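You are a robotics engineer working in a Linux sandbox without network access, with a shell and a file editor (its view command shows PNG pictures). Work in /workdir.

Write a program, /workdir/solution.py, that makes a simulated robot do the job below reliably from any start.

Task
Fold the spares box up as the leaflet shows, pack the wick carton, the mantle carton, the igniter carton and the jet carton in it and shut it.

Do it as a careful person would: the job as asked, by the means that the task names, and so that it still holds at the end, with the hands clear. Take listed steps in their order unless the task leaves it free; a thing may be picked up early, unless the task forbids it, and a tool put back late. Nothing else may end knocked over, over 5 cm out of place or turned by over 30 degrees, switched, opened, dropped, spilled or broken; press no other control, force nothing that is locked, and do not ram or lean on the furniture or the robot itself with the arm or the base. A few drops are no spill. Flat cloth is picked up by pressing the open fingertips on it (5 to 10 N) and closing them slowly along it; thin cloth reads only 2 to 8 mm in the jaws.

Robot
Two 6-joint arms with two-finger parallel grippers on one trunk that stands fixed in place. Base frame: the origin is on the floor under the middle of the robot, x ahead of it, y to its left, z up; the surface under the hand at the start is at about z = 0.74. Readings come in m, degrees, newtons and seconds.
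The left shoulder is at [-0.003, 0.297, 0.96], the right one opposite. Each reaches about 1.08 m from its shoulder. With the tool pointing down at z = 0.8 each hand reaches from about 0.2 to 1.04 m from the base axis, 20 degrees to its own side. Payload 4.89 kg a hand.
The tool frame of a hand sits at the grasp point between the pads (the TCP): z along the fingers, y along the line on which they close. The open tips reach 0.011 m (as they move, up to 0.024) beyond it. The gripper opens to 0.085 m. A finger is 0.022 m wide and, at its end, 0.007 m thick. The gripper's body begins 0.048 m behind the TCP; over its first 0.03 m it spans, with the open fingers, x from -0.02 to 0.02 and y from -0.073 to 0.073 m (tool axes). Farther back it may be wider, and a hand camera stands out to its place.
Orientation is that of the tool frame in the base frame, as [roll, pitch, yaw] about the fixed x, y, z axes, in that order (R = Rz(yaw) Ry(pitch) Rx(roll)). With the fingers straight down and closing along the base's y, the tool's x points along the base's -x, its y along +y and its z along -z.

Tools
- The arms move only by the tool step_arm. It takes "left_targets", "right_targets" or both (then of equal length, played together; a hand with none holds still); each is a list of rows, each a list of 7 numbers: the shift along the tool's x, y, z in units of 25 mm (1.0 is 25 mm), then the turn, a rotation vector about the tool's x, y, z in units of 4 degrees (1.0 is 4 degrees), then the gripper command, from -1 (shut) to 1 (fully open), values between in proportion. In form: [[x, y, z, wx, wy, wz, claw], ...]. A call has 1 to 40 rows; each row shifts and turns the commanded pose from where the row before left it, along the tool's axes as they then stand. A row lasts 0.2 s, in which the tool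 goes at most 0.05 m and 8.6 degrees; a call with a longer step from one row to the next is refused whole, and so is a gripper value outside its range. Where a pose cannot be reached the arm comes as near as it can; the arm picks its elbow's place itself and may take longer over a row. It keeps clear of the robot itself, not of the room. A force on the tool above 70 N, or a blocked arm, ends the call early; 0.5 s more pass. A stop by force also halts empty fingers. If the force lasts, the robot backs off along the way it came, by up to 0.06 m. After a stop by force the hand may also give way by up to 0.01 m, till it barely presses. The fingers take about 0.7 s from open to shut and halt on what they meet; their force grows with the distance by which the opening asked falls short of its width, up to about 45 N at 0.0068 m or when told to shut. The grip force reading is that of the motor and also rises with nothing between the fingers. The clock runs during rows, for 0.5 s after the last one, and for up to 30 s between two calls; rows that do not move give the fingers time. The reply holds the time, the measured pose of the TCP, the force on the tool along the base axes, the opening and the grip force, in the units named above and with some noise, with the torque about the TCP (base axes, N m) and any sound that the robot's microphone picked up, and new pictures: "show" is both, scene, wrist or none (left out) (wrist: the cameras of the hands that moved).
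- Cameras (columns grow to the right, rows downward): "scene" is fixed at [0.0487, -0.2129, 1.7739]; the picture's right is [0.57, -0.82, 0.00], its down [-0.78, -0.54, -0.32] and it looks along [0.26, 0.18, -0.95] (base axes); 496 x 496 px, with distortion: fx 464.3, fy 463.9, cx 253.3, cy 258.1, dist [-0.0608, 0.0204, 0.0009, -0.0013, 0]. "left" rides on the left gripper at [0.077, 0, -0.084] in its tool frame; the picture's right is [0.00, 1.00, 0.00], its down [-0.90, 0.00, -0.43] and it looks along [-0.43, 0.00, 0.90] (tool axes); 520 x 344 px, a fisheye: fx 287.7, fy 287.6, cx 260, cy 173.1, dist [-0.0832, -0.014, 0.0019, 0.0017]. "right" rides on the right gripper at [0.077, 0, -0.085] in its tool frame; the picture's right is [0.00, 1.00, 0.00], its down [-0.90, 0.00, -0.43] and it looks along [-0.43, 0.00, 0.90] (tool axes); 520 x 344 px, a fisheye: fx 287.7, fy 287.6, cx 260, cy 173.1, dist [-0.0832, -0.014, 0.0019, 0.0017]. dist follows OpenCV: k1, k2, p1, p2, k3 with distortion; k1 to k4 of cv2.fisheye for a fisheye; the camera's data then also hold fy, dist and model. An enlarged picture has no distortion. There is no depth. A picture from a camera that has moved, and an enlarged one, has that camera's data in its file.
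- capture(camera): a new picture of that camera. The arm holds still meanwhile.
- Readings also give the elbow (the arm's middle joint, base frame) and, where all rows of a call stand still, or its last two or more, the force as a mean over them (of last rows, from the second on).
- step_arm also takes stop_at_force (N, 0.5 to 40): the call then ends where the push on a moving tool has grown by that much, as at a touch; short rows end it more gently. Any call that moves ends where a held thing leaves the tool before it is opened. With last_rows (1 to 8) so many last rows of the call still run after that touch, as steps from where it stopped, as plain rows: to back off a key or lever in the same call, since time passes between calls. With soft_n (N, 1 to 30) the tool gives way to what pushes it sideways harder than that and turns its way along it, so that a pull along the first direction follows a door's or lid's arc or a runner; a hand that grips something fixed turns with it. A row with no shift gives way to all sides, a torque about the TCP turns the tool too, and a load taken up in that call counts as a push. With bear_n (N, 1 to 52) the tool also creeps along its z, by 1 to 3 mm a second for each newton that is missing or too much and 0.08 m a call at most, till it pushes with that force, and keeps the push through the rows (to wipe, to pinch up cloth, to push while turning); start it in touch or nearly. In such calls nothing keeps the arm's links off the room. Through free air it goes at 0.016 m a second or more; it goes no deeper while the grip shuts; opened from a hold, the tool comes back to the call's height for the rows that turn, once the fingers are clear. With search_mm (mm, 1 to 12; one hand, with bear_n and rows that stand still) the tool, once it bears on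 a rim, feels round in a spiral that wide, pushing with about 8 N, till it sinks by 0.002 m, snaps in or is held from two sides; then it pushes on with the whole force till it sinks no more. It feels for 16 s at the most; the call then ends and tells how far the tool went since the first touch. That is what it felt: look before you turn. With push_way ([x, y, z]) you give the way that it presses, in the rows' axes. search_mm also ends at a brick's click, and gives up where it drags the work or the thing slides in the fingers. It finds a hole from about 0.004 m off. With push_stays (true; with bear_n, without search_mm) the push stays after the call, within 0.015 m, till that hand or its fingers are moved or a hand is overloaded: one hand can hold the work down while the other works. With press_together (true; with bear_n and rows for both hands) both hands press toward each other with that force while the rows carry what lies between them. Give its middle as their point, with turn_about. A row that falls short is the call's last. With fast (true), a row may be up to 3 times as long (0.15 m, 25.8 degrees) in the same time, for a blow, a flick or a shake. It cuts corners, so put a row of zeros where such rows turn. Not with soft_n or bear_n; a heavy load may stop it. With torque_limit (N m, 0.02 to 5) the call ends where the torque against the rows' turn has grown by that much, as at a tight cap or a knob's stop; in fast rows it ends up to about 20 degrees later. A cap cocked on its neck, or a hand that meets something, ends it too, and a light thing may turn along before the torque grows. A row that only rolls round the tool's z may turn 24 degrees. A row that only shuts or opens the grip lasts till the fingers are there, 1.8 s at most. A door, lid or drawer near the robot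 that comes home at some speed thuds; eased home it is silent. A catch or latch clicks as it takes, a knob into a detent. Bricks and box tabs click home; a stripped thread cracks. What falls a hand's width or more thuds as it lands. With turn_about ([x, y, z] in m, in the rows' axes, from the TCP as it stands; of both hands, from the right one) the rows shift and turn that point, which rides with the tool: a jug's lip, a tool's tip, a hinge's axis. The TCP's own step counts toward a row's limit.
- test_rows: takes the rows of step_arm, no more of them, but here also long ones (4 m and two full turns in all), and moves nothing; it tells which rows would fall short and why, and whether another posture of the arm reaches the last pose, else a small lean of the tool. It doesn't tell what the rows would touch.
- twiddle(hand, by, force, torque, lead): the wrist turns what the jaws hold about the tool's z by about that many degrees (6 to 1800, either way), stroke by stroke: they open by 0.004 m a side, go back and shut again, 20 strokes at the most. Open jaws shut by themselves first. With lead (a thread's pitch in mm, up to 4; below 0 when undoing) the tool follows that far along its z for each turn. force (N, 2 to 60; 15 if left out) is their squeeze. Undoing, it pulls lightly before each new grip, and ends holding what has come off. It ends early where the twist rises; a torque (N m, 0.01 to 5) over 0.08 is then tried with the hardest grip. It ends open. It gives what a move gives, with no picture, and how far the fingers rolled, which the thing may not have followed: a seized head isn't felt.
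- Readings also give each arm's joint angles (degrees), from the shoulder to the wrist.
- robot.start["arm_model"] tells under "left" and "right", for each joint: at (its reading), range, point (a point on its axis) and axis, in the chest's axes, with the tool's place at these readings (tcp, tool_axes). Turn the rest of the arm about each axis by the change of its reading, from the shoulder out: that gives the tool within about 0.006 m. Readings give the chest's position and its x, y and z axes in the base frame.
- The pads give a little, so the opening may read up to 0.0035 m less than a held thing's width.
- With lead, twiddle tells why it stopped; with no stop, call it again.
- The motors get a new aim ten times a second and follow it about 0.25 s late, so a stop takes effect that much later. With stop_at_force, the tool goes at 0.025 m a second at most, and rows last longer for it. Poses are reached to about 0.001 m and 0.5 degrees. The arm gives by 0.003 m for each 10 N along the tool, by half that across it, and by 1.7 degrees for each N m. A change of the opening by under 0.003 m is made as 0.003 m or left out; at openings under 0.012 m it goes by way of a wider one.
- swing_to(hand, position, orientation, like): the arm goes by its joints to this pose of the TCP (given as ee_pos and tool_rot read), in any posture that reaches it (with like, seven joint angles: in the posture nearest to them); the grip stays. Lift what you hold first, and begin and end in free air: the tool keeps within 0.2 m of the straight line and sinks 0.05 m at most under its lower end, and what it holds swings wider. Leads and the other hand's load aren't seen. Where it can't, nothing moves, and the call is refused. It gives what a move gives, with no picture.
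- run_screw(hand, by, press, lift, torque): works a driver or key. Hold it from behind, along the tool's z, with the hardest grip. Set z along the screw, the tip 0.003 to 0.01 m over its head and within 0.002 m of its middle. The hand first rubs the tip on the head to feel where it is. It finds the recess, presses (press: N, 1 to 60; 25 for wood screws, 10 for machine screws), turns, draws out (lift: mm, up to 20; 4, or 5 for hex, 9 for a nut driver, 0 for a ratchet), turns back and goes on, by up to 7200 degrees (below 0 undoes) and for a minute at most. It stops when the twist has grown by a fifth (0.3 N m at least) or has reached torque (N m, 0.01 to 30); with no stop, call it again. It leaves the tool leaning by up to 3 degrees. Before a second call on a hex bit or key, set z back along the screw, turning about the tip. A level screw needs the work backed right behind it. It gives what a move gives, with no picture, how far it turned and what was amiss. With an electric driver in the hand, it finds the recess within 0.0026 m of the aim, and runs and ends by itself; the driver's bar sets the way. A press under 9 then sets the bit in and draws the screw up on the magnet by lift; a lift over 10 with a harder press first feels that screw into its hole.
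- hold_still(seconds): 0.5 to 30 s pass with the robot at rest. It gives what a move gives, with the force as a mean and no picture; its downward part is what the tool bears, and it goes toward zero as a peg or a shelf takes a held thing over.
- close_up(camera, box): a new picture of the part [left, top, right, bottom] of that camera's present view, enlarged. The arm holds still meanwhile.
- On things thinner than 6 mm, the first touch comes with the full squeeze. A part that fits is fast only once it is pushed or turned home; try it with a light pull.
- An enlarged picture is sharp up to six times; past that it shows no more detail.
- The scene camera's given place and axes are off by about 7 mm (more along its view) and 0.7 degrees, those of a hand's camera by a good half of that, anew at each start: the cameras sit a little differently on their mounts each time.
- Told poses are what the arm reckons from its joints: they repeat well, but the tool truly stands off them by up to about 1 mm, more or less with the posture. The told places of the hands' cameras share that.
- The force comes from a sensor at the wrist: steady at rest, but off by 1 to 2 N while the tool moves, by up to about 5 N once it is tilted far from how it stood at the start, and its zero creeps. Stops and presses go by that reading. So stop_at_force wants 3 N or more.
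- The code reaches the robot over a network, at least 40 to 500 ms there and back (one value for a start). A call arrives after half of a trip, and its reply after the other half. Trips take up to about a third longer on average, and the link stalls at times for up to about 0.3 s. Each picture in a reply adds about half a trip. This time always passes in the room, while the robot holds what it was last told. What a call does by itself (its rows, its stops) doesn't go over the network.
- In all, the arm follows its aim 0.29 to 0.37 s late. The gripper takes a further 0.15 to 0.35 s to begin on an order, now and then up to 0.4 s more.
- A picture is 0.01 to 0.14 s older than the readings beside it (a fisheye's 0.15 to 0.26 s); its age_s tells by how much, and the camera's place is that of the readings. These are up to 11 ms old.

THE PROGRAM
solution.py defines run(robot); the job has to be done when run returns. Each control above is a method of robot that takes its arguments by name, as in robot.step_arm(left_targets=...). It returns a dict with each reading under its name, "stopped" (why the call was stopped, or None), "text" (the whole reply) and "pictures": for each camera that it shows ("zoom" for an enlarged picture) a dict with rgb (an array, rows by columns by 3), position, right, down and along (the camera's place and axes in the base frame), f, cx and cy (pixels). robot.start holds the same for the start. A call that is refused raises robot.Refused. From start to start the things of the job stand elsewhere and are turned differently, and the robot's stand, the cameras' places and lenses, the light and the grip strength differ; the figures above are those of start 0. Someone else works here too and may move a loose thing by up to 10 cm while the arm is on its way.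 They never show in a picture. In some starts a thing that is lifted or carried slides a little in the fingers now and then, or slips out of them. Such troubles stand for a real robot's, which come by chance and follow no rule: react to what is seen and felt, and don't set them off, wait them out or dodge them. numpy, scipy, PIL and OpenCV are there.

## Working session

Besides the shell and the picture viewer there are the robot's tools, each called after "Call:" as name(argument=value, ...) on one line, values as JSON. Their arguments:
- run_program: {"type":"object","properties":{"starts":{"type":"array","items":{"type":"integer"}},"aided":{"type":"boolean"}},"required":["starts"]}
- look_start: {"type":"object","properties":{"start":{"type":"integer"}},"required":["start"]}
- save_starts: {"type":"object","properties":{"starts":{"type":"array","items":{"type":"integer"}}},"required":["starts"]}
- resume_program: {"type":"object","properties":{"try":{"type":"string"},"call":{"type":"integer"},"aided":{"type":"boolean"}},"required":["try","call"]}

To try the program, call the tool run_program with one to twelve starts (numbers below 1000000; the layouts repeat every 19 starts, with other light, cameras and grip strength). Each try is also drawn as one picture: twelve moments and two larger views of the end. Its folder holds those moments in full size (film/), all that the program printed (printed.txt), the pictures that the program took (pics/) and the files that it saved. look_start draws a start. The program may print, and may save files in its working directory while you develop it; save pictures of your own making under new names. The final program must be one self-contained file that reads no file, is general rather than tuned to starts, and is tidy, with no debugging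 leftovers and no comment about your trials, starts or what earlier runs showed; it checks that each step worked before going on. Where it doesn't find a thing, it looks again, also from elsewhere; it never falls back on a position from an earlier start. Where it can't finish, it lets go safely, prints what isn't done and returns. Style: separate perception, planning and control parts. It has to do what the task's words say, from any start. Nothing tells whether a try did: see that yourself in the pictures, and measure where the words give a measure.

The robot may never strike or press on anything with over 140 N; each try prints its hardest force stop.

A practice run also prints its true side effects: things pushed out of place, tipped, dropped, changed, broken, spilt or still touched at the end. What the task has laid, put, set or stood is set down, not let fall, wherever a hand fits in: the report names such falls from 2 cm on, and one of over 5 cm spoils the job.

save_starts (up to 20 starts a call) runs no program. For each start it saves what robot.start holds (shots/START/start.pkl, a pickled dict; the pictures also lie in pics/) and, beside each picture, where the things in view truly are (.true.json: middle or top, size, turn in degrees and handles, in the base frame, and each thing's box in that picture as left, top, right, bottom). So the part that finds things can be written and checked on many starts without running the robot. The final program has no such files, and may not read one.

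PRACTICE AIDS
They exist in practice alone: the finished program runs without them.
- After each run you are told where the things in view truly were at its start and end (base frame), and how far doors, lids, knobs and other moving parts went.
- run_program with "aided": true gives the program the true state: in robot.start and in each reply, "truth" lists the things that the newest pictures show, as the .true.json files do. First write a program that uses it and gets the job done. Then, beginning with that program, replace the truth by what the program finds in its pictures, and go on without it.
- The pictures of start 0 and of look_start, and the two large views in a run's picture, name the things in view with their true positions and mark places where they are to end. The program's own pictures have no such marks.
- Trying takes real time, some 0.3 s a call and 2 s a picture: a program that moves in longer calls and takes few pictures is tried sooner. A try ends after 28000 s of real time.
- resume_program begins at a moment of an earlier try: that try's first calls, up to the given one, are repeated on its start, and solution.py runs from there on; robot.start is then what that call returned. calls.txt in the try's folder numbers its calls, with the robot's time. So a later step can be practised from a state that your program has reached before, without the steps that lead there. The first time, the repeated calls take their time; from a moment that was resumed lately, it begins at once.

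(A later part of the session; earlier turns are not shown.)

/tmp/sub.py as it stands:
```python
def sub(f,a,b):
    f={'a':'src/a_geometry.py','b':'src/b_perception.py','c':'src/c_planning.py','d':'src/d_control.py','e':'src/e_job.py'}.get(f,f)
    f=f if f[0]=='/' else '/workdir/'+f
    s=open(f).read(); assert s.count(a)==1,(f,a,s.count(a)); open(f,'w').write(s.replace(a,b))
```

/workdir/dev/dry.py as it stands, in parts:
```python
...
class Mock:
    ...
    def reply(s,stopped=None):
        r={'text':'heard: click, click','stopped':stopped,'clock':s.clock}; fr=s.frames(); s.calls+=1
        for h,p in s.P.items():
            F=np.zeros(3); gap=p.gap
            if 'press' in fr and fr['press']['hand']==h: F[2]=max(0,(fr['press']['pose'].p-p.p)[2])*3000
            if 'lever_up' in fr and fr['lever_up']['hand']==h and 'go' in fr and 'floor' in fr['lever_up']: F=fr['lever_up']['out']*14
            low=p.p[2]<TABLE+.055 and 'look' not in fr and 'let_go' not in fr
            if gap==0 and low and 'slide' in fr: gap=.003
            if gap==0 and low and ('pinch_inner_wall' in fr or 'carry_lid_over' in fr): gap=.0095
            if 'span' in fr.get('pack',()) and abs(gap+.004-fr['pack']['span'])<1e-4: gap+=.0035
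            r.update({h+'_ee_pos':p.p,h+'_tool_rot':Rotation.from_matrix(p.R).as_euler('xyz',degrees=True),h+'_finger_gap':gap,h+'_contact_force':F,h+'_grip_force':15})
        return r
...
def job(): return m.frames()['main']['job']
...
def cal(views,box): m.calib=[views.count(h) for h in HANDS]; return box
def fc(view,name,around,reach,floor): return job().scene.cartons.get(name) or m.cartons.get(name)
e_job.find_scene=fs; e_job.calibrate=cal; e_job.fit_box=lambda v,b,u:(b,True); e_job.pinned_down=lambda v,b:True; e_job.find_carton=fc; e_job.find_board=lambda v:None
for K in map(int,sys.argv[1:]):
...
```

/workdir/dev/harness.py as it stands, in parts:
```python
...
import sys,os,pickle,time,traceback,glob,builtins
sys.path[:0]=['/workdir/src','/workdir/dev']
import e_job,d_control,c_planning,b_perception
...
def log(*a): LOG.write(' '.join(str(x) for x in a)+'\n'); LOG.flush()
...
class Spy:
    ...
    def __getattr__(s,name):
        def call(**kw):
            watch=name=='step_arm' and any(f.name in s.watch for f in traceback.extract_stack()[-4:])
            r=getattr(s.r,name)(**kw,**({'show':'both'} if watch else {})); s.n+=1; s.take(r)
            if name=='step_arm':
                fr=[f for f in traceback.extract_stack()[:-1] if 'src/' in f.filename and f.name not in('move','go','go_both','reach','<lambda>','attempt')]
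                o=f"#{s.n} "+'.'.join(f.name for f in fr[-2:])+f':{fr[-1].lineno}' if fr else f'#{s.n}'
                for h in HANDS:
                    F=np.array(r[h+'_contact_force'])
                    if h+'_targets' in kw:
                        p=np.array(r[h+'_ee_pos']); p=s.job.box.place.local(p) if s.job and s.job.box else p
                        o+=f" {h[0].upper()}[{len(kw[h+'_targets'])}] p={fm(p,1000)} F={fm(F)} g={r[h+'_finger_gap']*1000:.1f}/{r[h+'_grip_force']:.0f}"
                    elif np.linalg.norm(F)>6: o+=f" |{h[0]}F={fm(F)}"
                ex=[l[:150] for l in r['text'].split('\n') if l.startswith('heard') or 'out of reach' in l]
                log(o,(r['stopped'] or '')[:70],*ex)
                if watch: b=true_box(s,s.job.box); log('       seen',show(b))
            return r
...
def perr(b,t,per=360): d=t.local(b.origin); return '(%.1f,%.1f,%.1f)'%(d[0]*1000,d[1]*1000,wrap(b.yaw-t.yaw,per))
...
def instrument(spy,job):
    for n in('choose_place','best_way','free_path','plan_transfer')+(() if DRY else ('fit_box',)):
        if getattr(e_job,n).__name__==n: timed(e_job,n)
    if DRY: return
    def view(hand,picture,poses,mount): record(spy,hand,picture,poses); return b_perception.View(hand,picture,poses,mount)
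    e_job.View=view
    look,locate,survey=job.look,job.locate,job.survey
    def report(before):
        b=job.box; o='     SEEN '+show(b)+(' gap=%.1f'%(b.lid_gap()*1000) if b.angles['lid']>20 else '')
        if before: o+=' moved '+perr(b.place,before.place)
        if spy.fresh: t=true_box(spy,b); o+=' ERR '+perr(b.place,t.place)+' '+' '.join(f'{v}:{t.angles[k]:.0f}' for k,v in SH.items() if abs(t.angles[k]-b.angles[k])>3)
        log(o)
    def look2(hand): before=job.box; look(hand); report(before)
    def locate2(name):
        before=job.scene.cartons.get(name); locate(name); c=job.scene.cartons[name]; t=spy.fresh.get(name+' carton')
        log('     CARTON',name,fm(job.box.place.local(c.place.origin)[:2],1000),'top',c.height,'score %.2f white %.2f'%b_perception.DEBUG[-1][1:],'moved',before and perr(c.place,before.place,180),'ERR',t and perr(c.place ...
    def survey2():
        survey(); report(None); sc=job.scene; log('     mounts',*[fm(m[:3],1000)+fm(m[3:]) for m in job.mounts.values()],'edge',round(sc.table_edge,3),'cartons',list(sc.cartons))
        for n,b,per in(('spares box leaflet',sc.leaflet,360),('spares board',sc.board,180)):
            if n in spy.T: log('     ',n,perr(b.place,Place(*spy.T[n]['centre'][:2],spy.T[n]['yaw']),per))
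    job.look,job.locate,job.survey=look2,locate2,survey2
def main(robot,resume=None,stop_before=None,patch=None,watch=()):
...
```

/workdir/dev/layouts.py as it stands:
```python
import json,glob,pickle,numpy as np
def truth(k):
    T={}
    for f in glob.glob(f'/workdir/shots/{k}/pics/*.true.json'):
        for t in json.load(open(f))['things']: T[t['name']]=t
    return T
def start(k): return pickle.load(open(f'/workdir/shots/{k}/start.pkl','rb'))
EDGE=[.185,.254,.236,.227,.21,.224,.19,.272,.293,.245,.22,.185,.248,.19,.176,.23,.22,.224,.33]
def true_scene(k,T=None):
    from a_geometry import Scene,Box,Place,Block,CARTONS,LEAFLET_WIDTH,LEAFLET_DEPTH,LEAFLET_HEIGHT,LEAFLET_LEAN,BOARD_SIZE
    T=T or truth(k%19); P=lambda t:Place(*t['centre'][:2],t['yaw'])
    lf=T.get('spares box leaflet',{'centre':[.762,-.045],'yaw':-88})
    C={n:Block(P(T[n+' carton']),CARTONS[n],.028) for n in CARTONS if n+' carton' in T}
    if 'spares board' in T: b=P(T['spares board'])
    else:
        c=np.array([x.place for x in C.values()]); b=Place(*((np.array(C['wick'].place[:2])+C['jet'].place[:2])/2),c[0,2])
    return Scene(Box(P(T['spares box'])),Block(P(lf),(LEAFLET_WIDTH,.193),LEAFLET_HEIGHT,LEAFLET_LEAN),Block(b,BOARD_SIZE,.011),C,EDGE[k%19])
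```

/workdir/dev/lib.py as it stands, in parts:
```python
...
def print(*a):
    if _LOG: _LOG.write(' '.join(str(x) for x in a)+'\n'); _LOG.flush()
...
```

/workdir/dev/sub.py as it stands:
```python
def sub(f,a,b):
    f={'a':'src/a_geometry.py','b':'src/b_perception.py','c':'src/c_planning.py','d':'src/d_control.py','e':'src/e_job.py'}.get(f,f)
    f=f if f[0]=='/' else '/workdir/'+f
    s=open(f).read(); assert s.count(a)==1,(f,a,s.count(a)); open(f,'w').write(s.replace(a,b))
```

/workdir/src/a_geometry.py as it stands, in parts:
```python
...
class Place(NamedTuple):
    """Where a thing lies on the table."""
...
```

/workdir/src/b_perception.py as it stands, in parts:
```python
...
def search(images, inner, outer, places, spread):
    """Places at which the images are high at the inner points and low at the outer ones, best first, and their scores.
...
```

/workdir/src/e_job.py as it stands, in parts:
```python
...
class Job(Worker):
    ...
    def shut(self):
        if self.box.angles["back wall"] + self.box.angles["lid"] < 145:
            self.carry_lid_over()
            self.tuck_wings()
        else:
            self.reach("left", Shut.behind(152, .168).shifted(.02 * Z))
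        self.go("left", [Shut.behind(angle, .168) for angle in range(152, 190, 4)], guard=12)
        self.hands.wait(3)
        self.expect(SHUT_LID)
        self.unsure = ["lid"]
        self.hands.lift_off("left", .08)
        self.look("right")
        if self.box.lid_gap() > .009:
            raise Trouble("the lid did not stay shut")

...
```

```bash
cd /workdir; sed -i 's/lambda v,b,u:(b,True)/lambda v,b,u,held:(b,True)/' dev/dry.py; cat > dev/lg.sh <<'E'
#!/bin/bash
# compact log: lg.sh RUN FROM_PATTERN [TO_PATTERN]
sed -n "/$2/,${3:+/$3/}${3:-\$}p" /workdir/runs/$1/log.txt 2>/dev/null
E
cat > dev/lg.py <<'E'
"""lg.py RUN FROM [TO]: compact part of a log"""
import sys,re
on=False; out=[]
for l in open(f'/workdir/runs/{sys.argv[1]}/log.txt'):
    if not on and re.search(sys.argv[2],l): on=True
    elif on and len(sys.argv)>3 and re.search(sys.argv[3],l): break
    if not on or re.search(r'\.travel:|park|hold\.press|press\.approach|after_stop|fit \d clear pinned',l): continue
    l=l.rstrip(); l=re.sub(r'stopped in row (\d+) \((\w)\w+ hand\): the (force on the tool )?(\w+).{0,50}',r'STOP r\1 \2 \4 ',l); l=re.sub(r'^(#\d+) \w+\.',r'\1 ',l)
    if 'ear' not in sys.argv[2] and 'sides' not in sys.argv[2]: l=re.sub(r'RS=\S+ LS=\S+ RF=\S+ LF=\S+ RB=\S+ LB=\S+ ','',l)
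    if 'BW=' in l: l=re.sub(r'FW=\S+ WT=\S+ IW=\S+ ','',l)
    if l.startswith('       seen') and out: out[-1]+=' ||'+l[11:]
    else: out.append(l[:190])
print('\n'.join(out))
E
rm dev/lg.sh; python dev/lg.py 046_start0 'pin' | sed 's/|lF=([^)]*) //'
```

```text
     SEEN (0.4216,0.1411,-14.6) FW=48 WT=55 IW=61 moved (0.6,0.5,-0.4) ERR (0.5,-0.1,0.0) RF:87 IW:53
   WAY 0 room 38
     SEEN (0.4221,0.1416,-14.7) FW=50 WT=55 IW=59 moved (0.3,0.6,-0.1) ERR (0.7,0.8,-0.1) RF:87 LF:87 IW:53
#176 approach:100 R[5] p=(-0.5,-133.4,48.3) F=(-1.6,-1.6,2.2) g=50.5/1 || (0.4212,0.1410,-14.6) FW=51 WT=59 IW=55
#177 roll_over:320 R[19] p=(-0.2,-82.1,51.4) F=(-0.6,-3.3,-0.1) g=33.2/0 || (0.4212,0.1412,-14.7) FW=91 WT=65 IW=59
#178 roll_over:322 R[3] p=(-0.1,-85.1,50.2) F=(0.1,-1.5,2.0) g=33.2/0 || (0.4213,0.1413,-14.6) FW=86 WT=69 IW=61
#179 roll_over:323 R[7] p=(-0.3,-85.2,33.0) F=(0.0,1.1,0.8) g=32.9/0 || (0.4213,0.1413,-14.6) FW=86 WT=74 IW=70
#180 pinch_inner_wall:328 R[6] p=(-0.4,-86.9,31.3) F=(-1.8,-1.9,1.2) g=24.8/3 || (0.4213,0.1412,-14.6) FW=89 WT=75 IW=82
#181 pinch_inner_wall:330 R[3] p=(-0.4,-93.5,32.4) F=(-3.7,-13.1,-0.8) g=9.3/41 || (0.4216,0.1417,-14.8) FW=90 WT=72 IW=109
#182 pinch_inner_wall:333 R[6] p=(-0.3,-93.5,32.4) F=(-5.4,-4.7,11.5) g=9.3/40 || (0.4216,0.1421,-14.7) FW=90 WT=72 IW=109
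#183 grip:95 R[5] p=(-0.7,-93.7,32.7) F=(-0.1,-0.6,-0.3) g=30.1/0 || (0.4217,0.1421,-14.7) FW=90 WT=75 IW=103
#184 lift_off:123 R[6] p=(-1.0,-93.6,92.7) F=(-0.4,-0.2,-0.3) g=30.1/0 || (0.4217,0.1421,-14.7) FW=90 WT=76 IW=103
#185 grip:95 R[5] p=(-0.9,-93.3,93.0) F=(-0.5,-0.3,-0.1) g=0.0/36 || (0.4217,0.1421,-14.7) FW=90 WT=76 IW=102
#186 fold_front:297 R[3] p=(0.2,-91.9,77.5) F=(-0.2,-0.6,-0.2) g=0.0/35 || (0.4216,0.1421,-14.7) FW=90 WT=77 IW=102
#187 fold_front:298 R[3] p=(0.7,-90.8,67.1) F=(-0.7,0.5,2.0) g=0.0/35 STOP r1 r changed  || (0.4217,0.1423,-14.6) FW=89 WT=94 IW=85
#189 lift_off:123 R[5] p=(-1.0,-93.0,99.2) F=(-0.2,-0.6,-0.5) g=0.0/35
     SEEN (0.4227,0.1429,-14.7) FW=88 WT=93 IW=86 moved (0.3,1.4,0.0) ERR (0.8,0.8,-0.0)
```

```bash
cd /workdir
time ( (OMP_NUM_THREADS=1 python dev/dry.py 0 2 4 6 8 10 12 14 16 18 > /tmp/d1.txt 2>&1 &  OMP_NUM_THREADS=1 python dev/dry.py 1 3 5 7 9 11 13 15 17 > /tmp/d2.txt 2>&1; wait) ); cat /tmp/d1.txt /tmp/d2.txt | cut -c1-200; grep -h 'WAY' /tmp/dry_*.txt | awk '{print $4}' | sort -n | head -8 | tr '\n' ' '
```

```text
Trouble with 'shut the lid': the lid did not stay shut
Trouble with 'shut the lid': the lid did not stay shut
Trouble with 'shut the lid': the lid did not stay shut
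Trouble with 'shut the lid': the lid did not stay shut
Trouble with 'shut the lid': the lid did not stay shut
FAILED shut the lid
0 calib [4, 4] calls 428 clock 1099 cpu 27 (0.012, 'between', ['attempt:478', 'fold_sides:271', 'crease:263']) slides 2
Trouble with 'shut the lid': the lid did not stay shut
Trouble with 'shut the lid': the lid did not stay shut
Trouble with 'shut the lid': the lid did not stay shut
Trouble with 'shut the lid': the lid did not stay shut
Trouble with 'shut the lid': the lid did not stay shut
FAILED shut the lid
2 calib [4, 4] calls 407 clock 1062 cpu 8 (0.0121, 'between', ['attempt:478', 'fold_lid_panels:364', 'crease:257']) slides 1
Trouble with 'shut the lid': the lid did not stay shut
Trouble with 'shut the lid': the lid did not stay shut
Trouble with 'shut the lid': the lid did not stay shut
Trouble with 'shut the lid': the lid did not stay shut
Trouble with 'shut the lid': the lid did not stay shut
FAILED shut the lid
4 calib [4, 4] calls 417 clock 1078 cpu 22 (0.0124, 'between', ['attempt:478', 'fold_sides:271', 'crease:263']) slides 2
Trouble with 'shut the lid': the lid did not stay shut
Trouble with 'shut the lid': the lid did not stay shut
Trouble with 'shut the lid': the lid did not stay shut
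Trouble with 'shut the lid': the lid did not stay shut
Trouble with 'shut the lid': the lid did not stay shut
FAILED shut the lid
6 calib [4, 4] calls 427 clock 1107 cpu 30 (0.0106, 'left', ['attempt:478', 'survey:157', 'view:87']) slides 3
Trouble with 'shut the lid': the lid did not stay shut
Trouble with 'shut the lid': the lid did not stay shut
Trouble with 'shut the lid': the lid did not stay shut
Trouble with 'shut the lid': the lid did not stay shut
Trouble with 'shut the lid': the lid did not stay shut
FAILED shut the lid
8 calib [4, 4] calls 442 clock 1137 cpu 28 (0.0156, 'between', ['attempt:478', 'fold_lid_panels:365', 'check_fold:251']) slides 3
Trouble with 'shut the lid': the lid did not stay shut
Trouble with 'shut the lid': the lid did not stay shut
Trouble with 'shut the lid': the lid did not stay shut
Trouble with 'shut the lid': the lid did not stay shut
Trouble with 'shut the lid': the lid did not stay shut
FAILED shut the lid
10 calib [4, 4] calls 441 clock 1133 cpu 26 (0.0083, 'right', ['attempt:478', 'lower_tray:388', 'look:111']) slides 3
Trouble with 'shut the lid': the lid did not stay shut
Trouble with 'shut the lid': the lid did not stay shut
Trouble with 'shut the lid': the lid did not stay shut
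Trouble with 'shut the lid': the lid did not stay shut
Trouble with 'shut the lid': the lid did not stay shut
FAILED shut the lid
12 calib [4, 4] calls 407 clock 1044 cpu 10 (0.0065, 'between', ['attempt:478', 'fold_lid_panels:364', 'crease:257']) slides 1
Trouble with 'shut the lid': the lid did not stay shut
Trouble with 'shut the lid': the lid did not stay shut
Trouble with 'shut the lid': the lid did not stay shut
Trouble with 'shut the lid': the lid did not stay shut
Trouble with 'shut the lid': the lid did not stay shut
FAILED shut the lid
14 calib [4, 4] calls 450 clock 1156 cpu 31 (0.0088, 'right', ['attempt:478', 'fold_back_wall:346', 'choose_way:206']) slides 5
Trouble with 'shut the lid': the lid did not stay shut
Trouble with 'shut the lid': the lid did not stay shut
Trouble with 'shut the lid': the lid did not stay shut
Trouble with 'shut the lid': the lid did not stay shut
Trouble with 'shut the lid': the lid did not stay shut
FAILED shut the lid
16 calib [4, 4] calls 439 clock 1114 cpu 23 (0.0081, 'left', ['attempt:478', 'survey:157', 'view:87']) slides 3
Trouble with 'shut the lid': the lid did not stay shut
Trouble with 'shut the lid': the lid did not stay shut
Trouble with 'shut the lid': the lid did not stay shut
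Trouble with 'shut the lid': the lid did not stay shut
Trouble with 'shut the lid': the lid did not stay shut
FAILED shut the lid
18 calib [4, 4] calls 429 clock 1079 cpu 15 (0.0094, 'right', ['attempt:478', 'fold_front:303', 'check_fold:251']) slides 2
Trouble with 'shut the lid': the lid did not stay shut
Trouble with 'shut the lid': the lid did not stay shut
Trouble with 'shut the lid': the lid did not stay shut
Trouble with 'shut the lid': the lid did not stay shut
Trouble with 'shut the lid': the lid did not stay shut
FAILED shut the lid
1 calib [4, 4] calls 419 clock 1083 cpu 22 (0.0124, 'between', ['attempt:478', 'fold_sides:271', 'crease:263']) slides 2
Trouble with 'shut the lid': the lid did not stay shut
Trouble with 'shut the lid': the lid did not stay shut
Trouble with 'shut the lid': the lid did not stay shut
Trouble with 'shut the lid': the lid did not stay shut
Trouble with 'shut the lid': the lid did not stay shut
FAILED shut the lid
3 calib [4, 4] calls 442 clock 1138 cpu 23 (0.0045, 'right', ['attempt:478', 'fold_sides:271', 'crease:260']) slides 3
Trouble with 'shut the lid': the lid did not stay shut
Trouble with 'shut the lid': the lid did not stay shut
Trouble with 'shut the lid': the lid did not stay shut
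Trouble with 'shut the lid': the lid did not stay shut
Trouble with 'shut the lid': the lid did not stay shut
FAILED shut the lid
5 calib [4, 4] calls 439 clock 1127 cpu 28 (0.0092, 'between', ['attempt:478', 'fold_ears:277', 'prepare:220']) slides 3
Trouble with 'shut the lid': the lid did not stay shut
Trouble with 'shut the lid': the lid did not stay shut
Trouble with 'shut the lid': the lid did not stay shut
Trouble with 'shut the lid': the lid did not stay shut
Trouble with 'shut the lid': the lid did not stay shut
FAILED shut the lid
7 calib [4, 4] calls 429 clock 1091 cpu 25 (0.0078, 'between', ['attempt:478', 'fold_sides:270', 'prepare:220']) slides 2
Trouble with 'shut the lid': the lid did not stay shut
Trouble with 'shut the lid': the lid did not stay shut
Trouble with 'shut the lid': the lid did not stay shut
Trouble with 'shut the lid': the lid did not stay shut
Trouble with 'shut the lid': the lid did not stay shut
FAILED shut the lid
9 calib [4, 4] calls 442 clock 1153 cpu 20 (0.0126, 'right', ['attempt:478', 'fold_back_wall:346', 'choose_way:206']) slides 3
Trouble with 'shut the lid': the lid did not stay shut
Trouble with 'shut the lid': the lid did not stay shut
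Trouble with 'shut the lid': the lid did not stay shut
Trouble with 'shut the lid': the lid did not stay shut
Trouble with 'shut the lid': the lid did not stay shut
FAILED shut the lid
11 calib [4, 4] calls 448 clock 1120 cpu 31 (0.0106, 'left', ['attempt:478', 'fold_ears:277', 'prepare:216']) slides 5
Trouble with 'shut the lid': the lid did not stay shut
Trouble with 'shut the lid': the lid did not stay shut
Trouble with 'shut the lid': the lid did not stay shut
Trouble with 'shut the lid': the lid did not stay shut
Trouble with 'shut the lid': the lid did not stay shut
FAILED shut the lid
13 calib [4, 4] calls 417 clock 1080 cpu 20 (0.011, 'left', ['attempt:478', 'fold_lid_panels:364', 'crease:260']) slides 2
Trouble with 'shut the lid': the lid did not stay shut
Trouble with 'shut the lid': the lid did not stay shut
Trouble with 'shut the lid': the lid did not stay shut
Trouble with 'shut the lid': the lid did not stay shut
Trouble with 'shut the lid': the lid did not stay shut
FAILED shut the lid
15 calib [4, 4] calls 430 clock 1115 cpu 19 (0.0104, 'between', ['attempt:478', 'fold_lid_panels:364', 'crease:260']) slides 2
Trouble with 'shut the lid': the lid did not stay shut
Trouble with 'shut the lid': the lid did not stay shut
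Trouble with 'shut the lid': the lid did not stay shut
Trouble with 'shut the lid': the lid did not stay shut
Trouble with 'shut the lid': the lid did not stay shut
FAILED shut the lid
17 calib [4, 4] calls 430 clock 1095 cpu 19 (0.0157, 'between', ['attempt:478', 'fold_ears:287', 'check_fold:251']) slides 2
9 9 9 9 9 9 9 9 
real	3m40.824s
user	5m6.268s
sys	0m32.699s
```

```bash
cd /workdir; python - <<'E'
import sys; sys.path.insert(0,'/workdir/dev'); from sub import sub
sub('dev/dry.py',"return job().scene.cartons.get(name) or m.cartons.get(name)","return None if 'lid' in job().unsure else job().scene.cartons.get(name) or m.cartons.get(name)")
sub('dev/harness.py',"    job.look,job.locate,job.survey=look2,locate2,survey2","""    spot=job.spot_carton
    def spot2(view,name,reach=.13):
        before=job.scene.cartons.get(name); r=spot(view,name,reach)
        if sys._getframe(1).f_code.co_name=='pack':
            t=spy.fresh.get(name+' carton'); c=job.scene.cartons[name]
            log('     CLOSE',name,r,'score %.2f white %.2f'%b_perception.DEBUG[-1][1:],'moved',perr(c.place,before.place,180),'ERR',t and perr(c.place,Place(*t['centre'][:2],t['yaw']),180))
        return r
    job.look,job.locate,job.survey,job.spot_carton=look2,locate2,survey2,spot2""")
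E
cat > solution.py <<'E'
import sys; sys.path.insert(0,'/workdir/dev'); import harness
from harness import *
def patch(job,spy):
    go=job.go
    def go2(hand,poses,**o):
        if sys._getframe(1).f_code.co_name=='shut':
            for p in poses:
                if go(hand,[p],rest=1,**o): return True
            return False
        return go(hand,poses,**o)
    job.go=go2
def run(robot): harness.main(robot,patch=patch,watch=('tuck_wings','carry_lid_over','go2x','shut'))
E
python - <<'E'
import sys; sys.path.insert(0,'/workdir/dev'); from sub import sub
sub('dev/harness.py',"watch=name=='step_arm' and any(f.name in s.watch for f in traceback.extract_stack()[-4:])","st=[f.name for f in traceback.extract_stack()]; watch=name=='step_arm' and any(n in s.watch for n in st) and 'travel' not in st")
E
```

```text
(no output)
```

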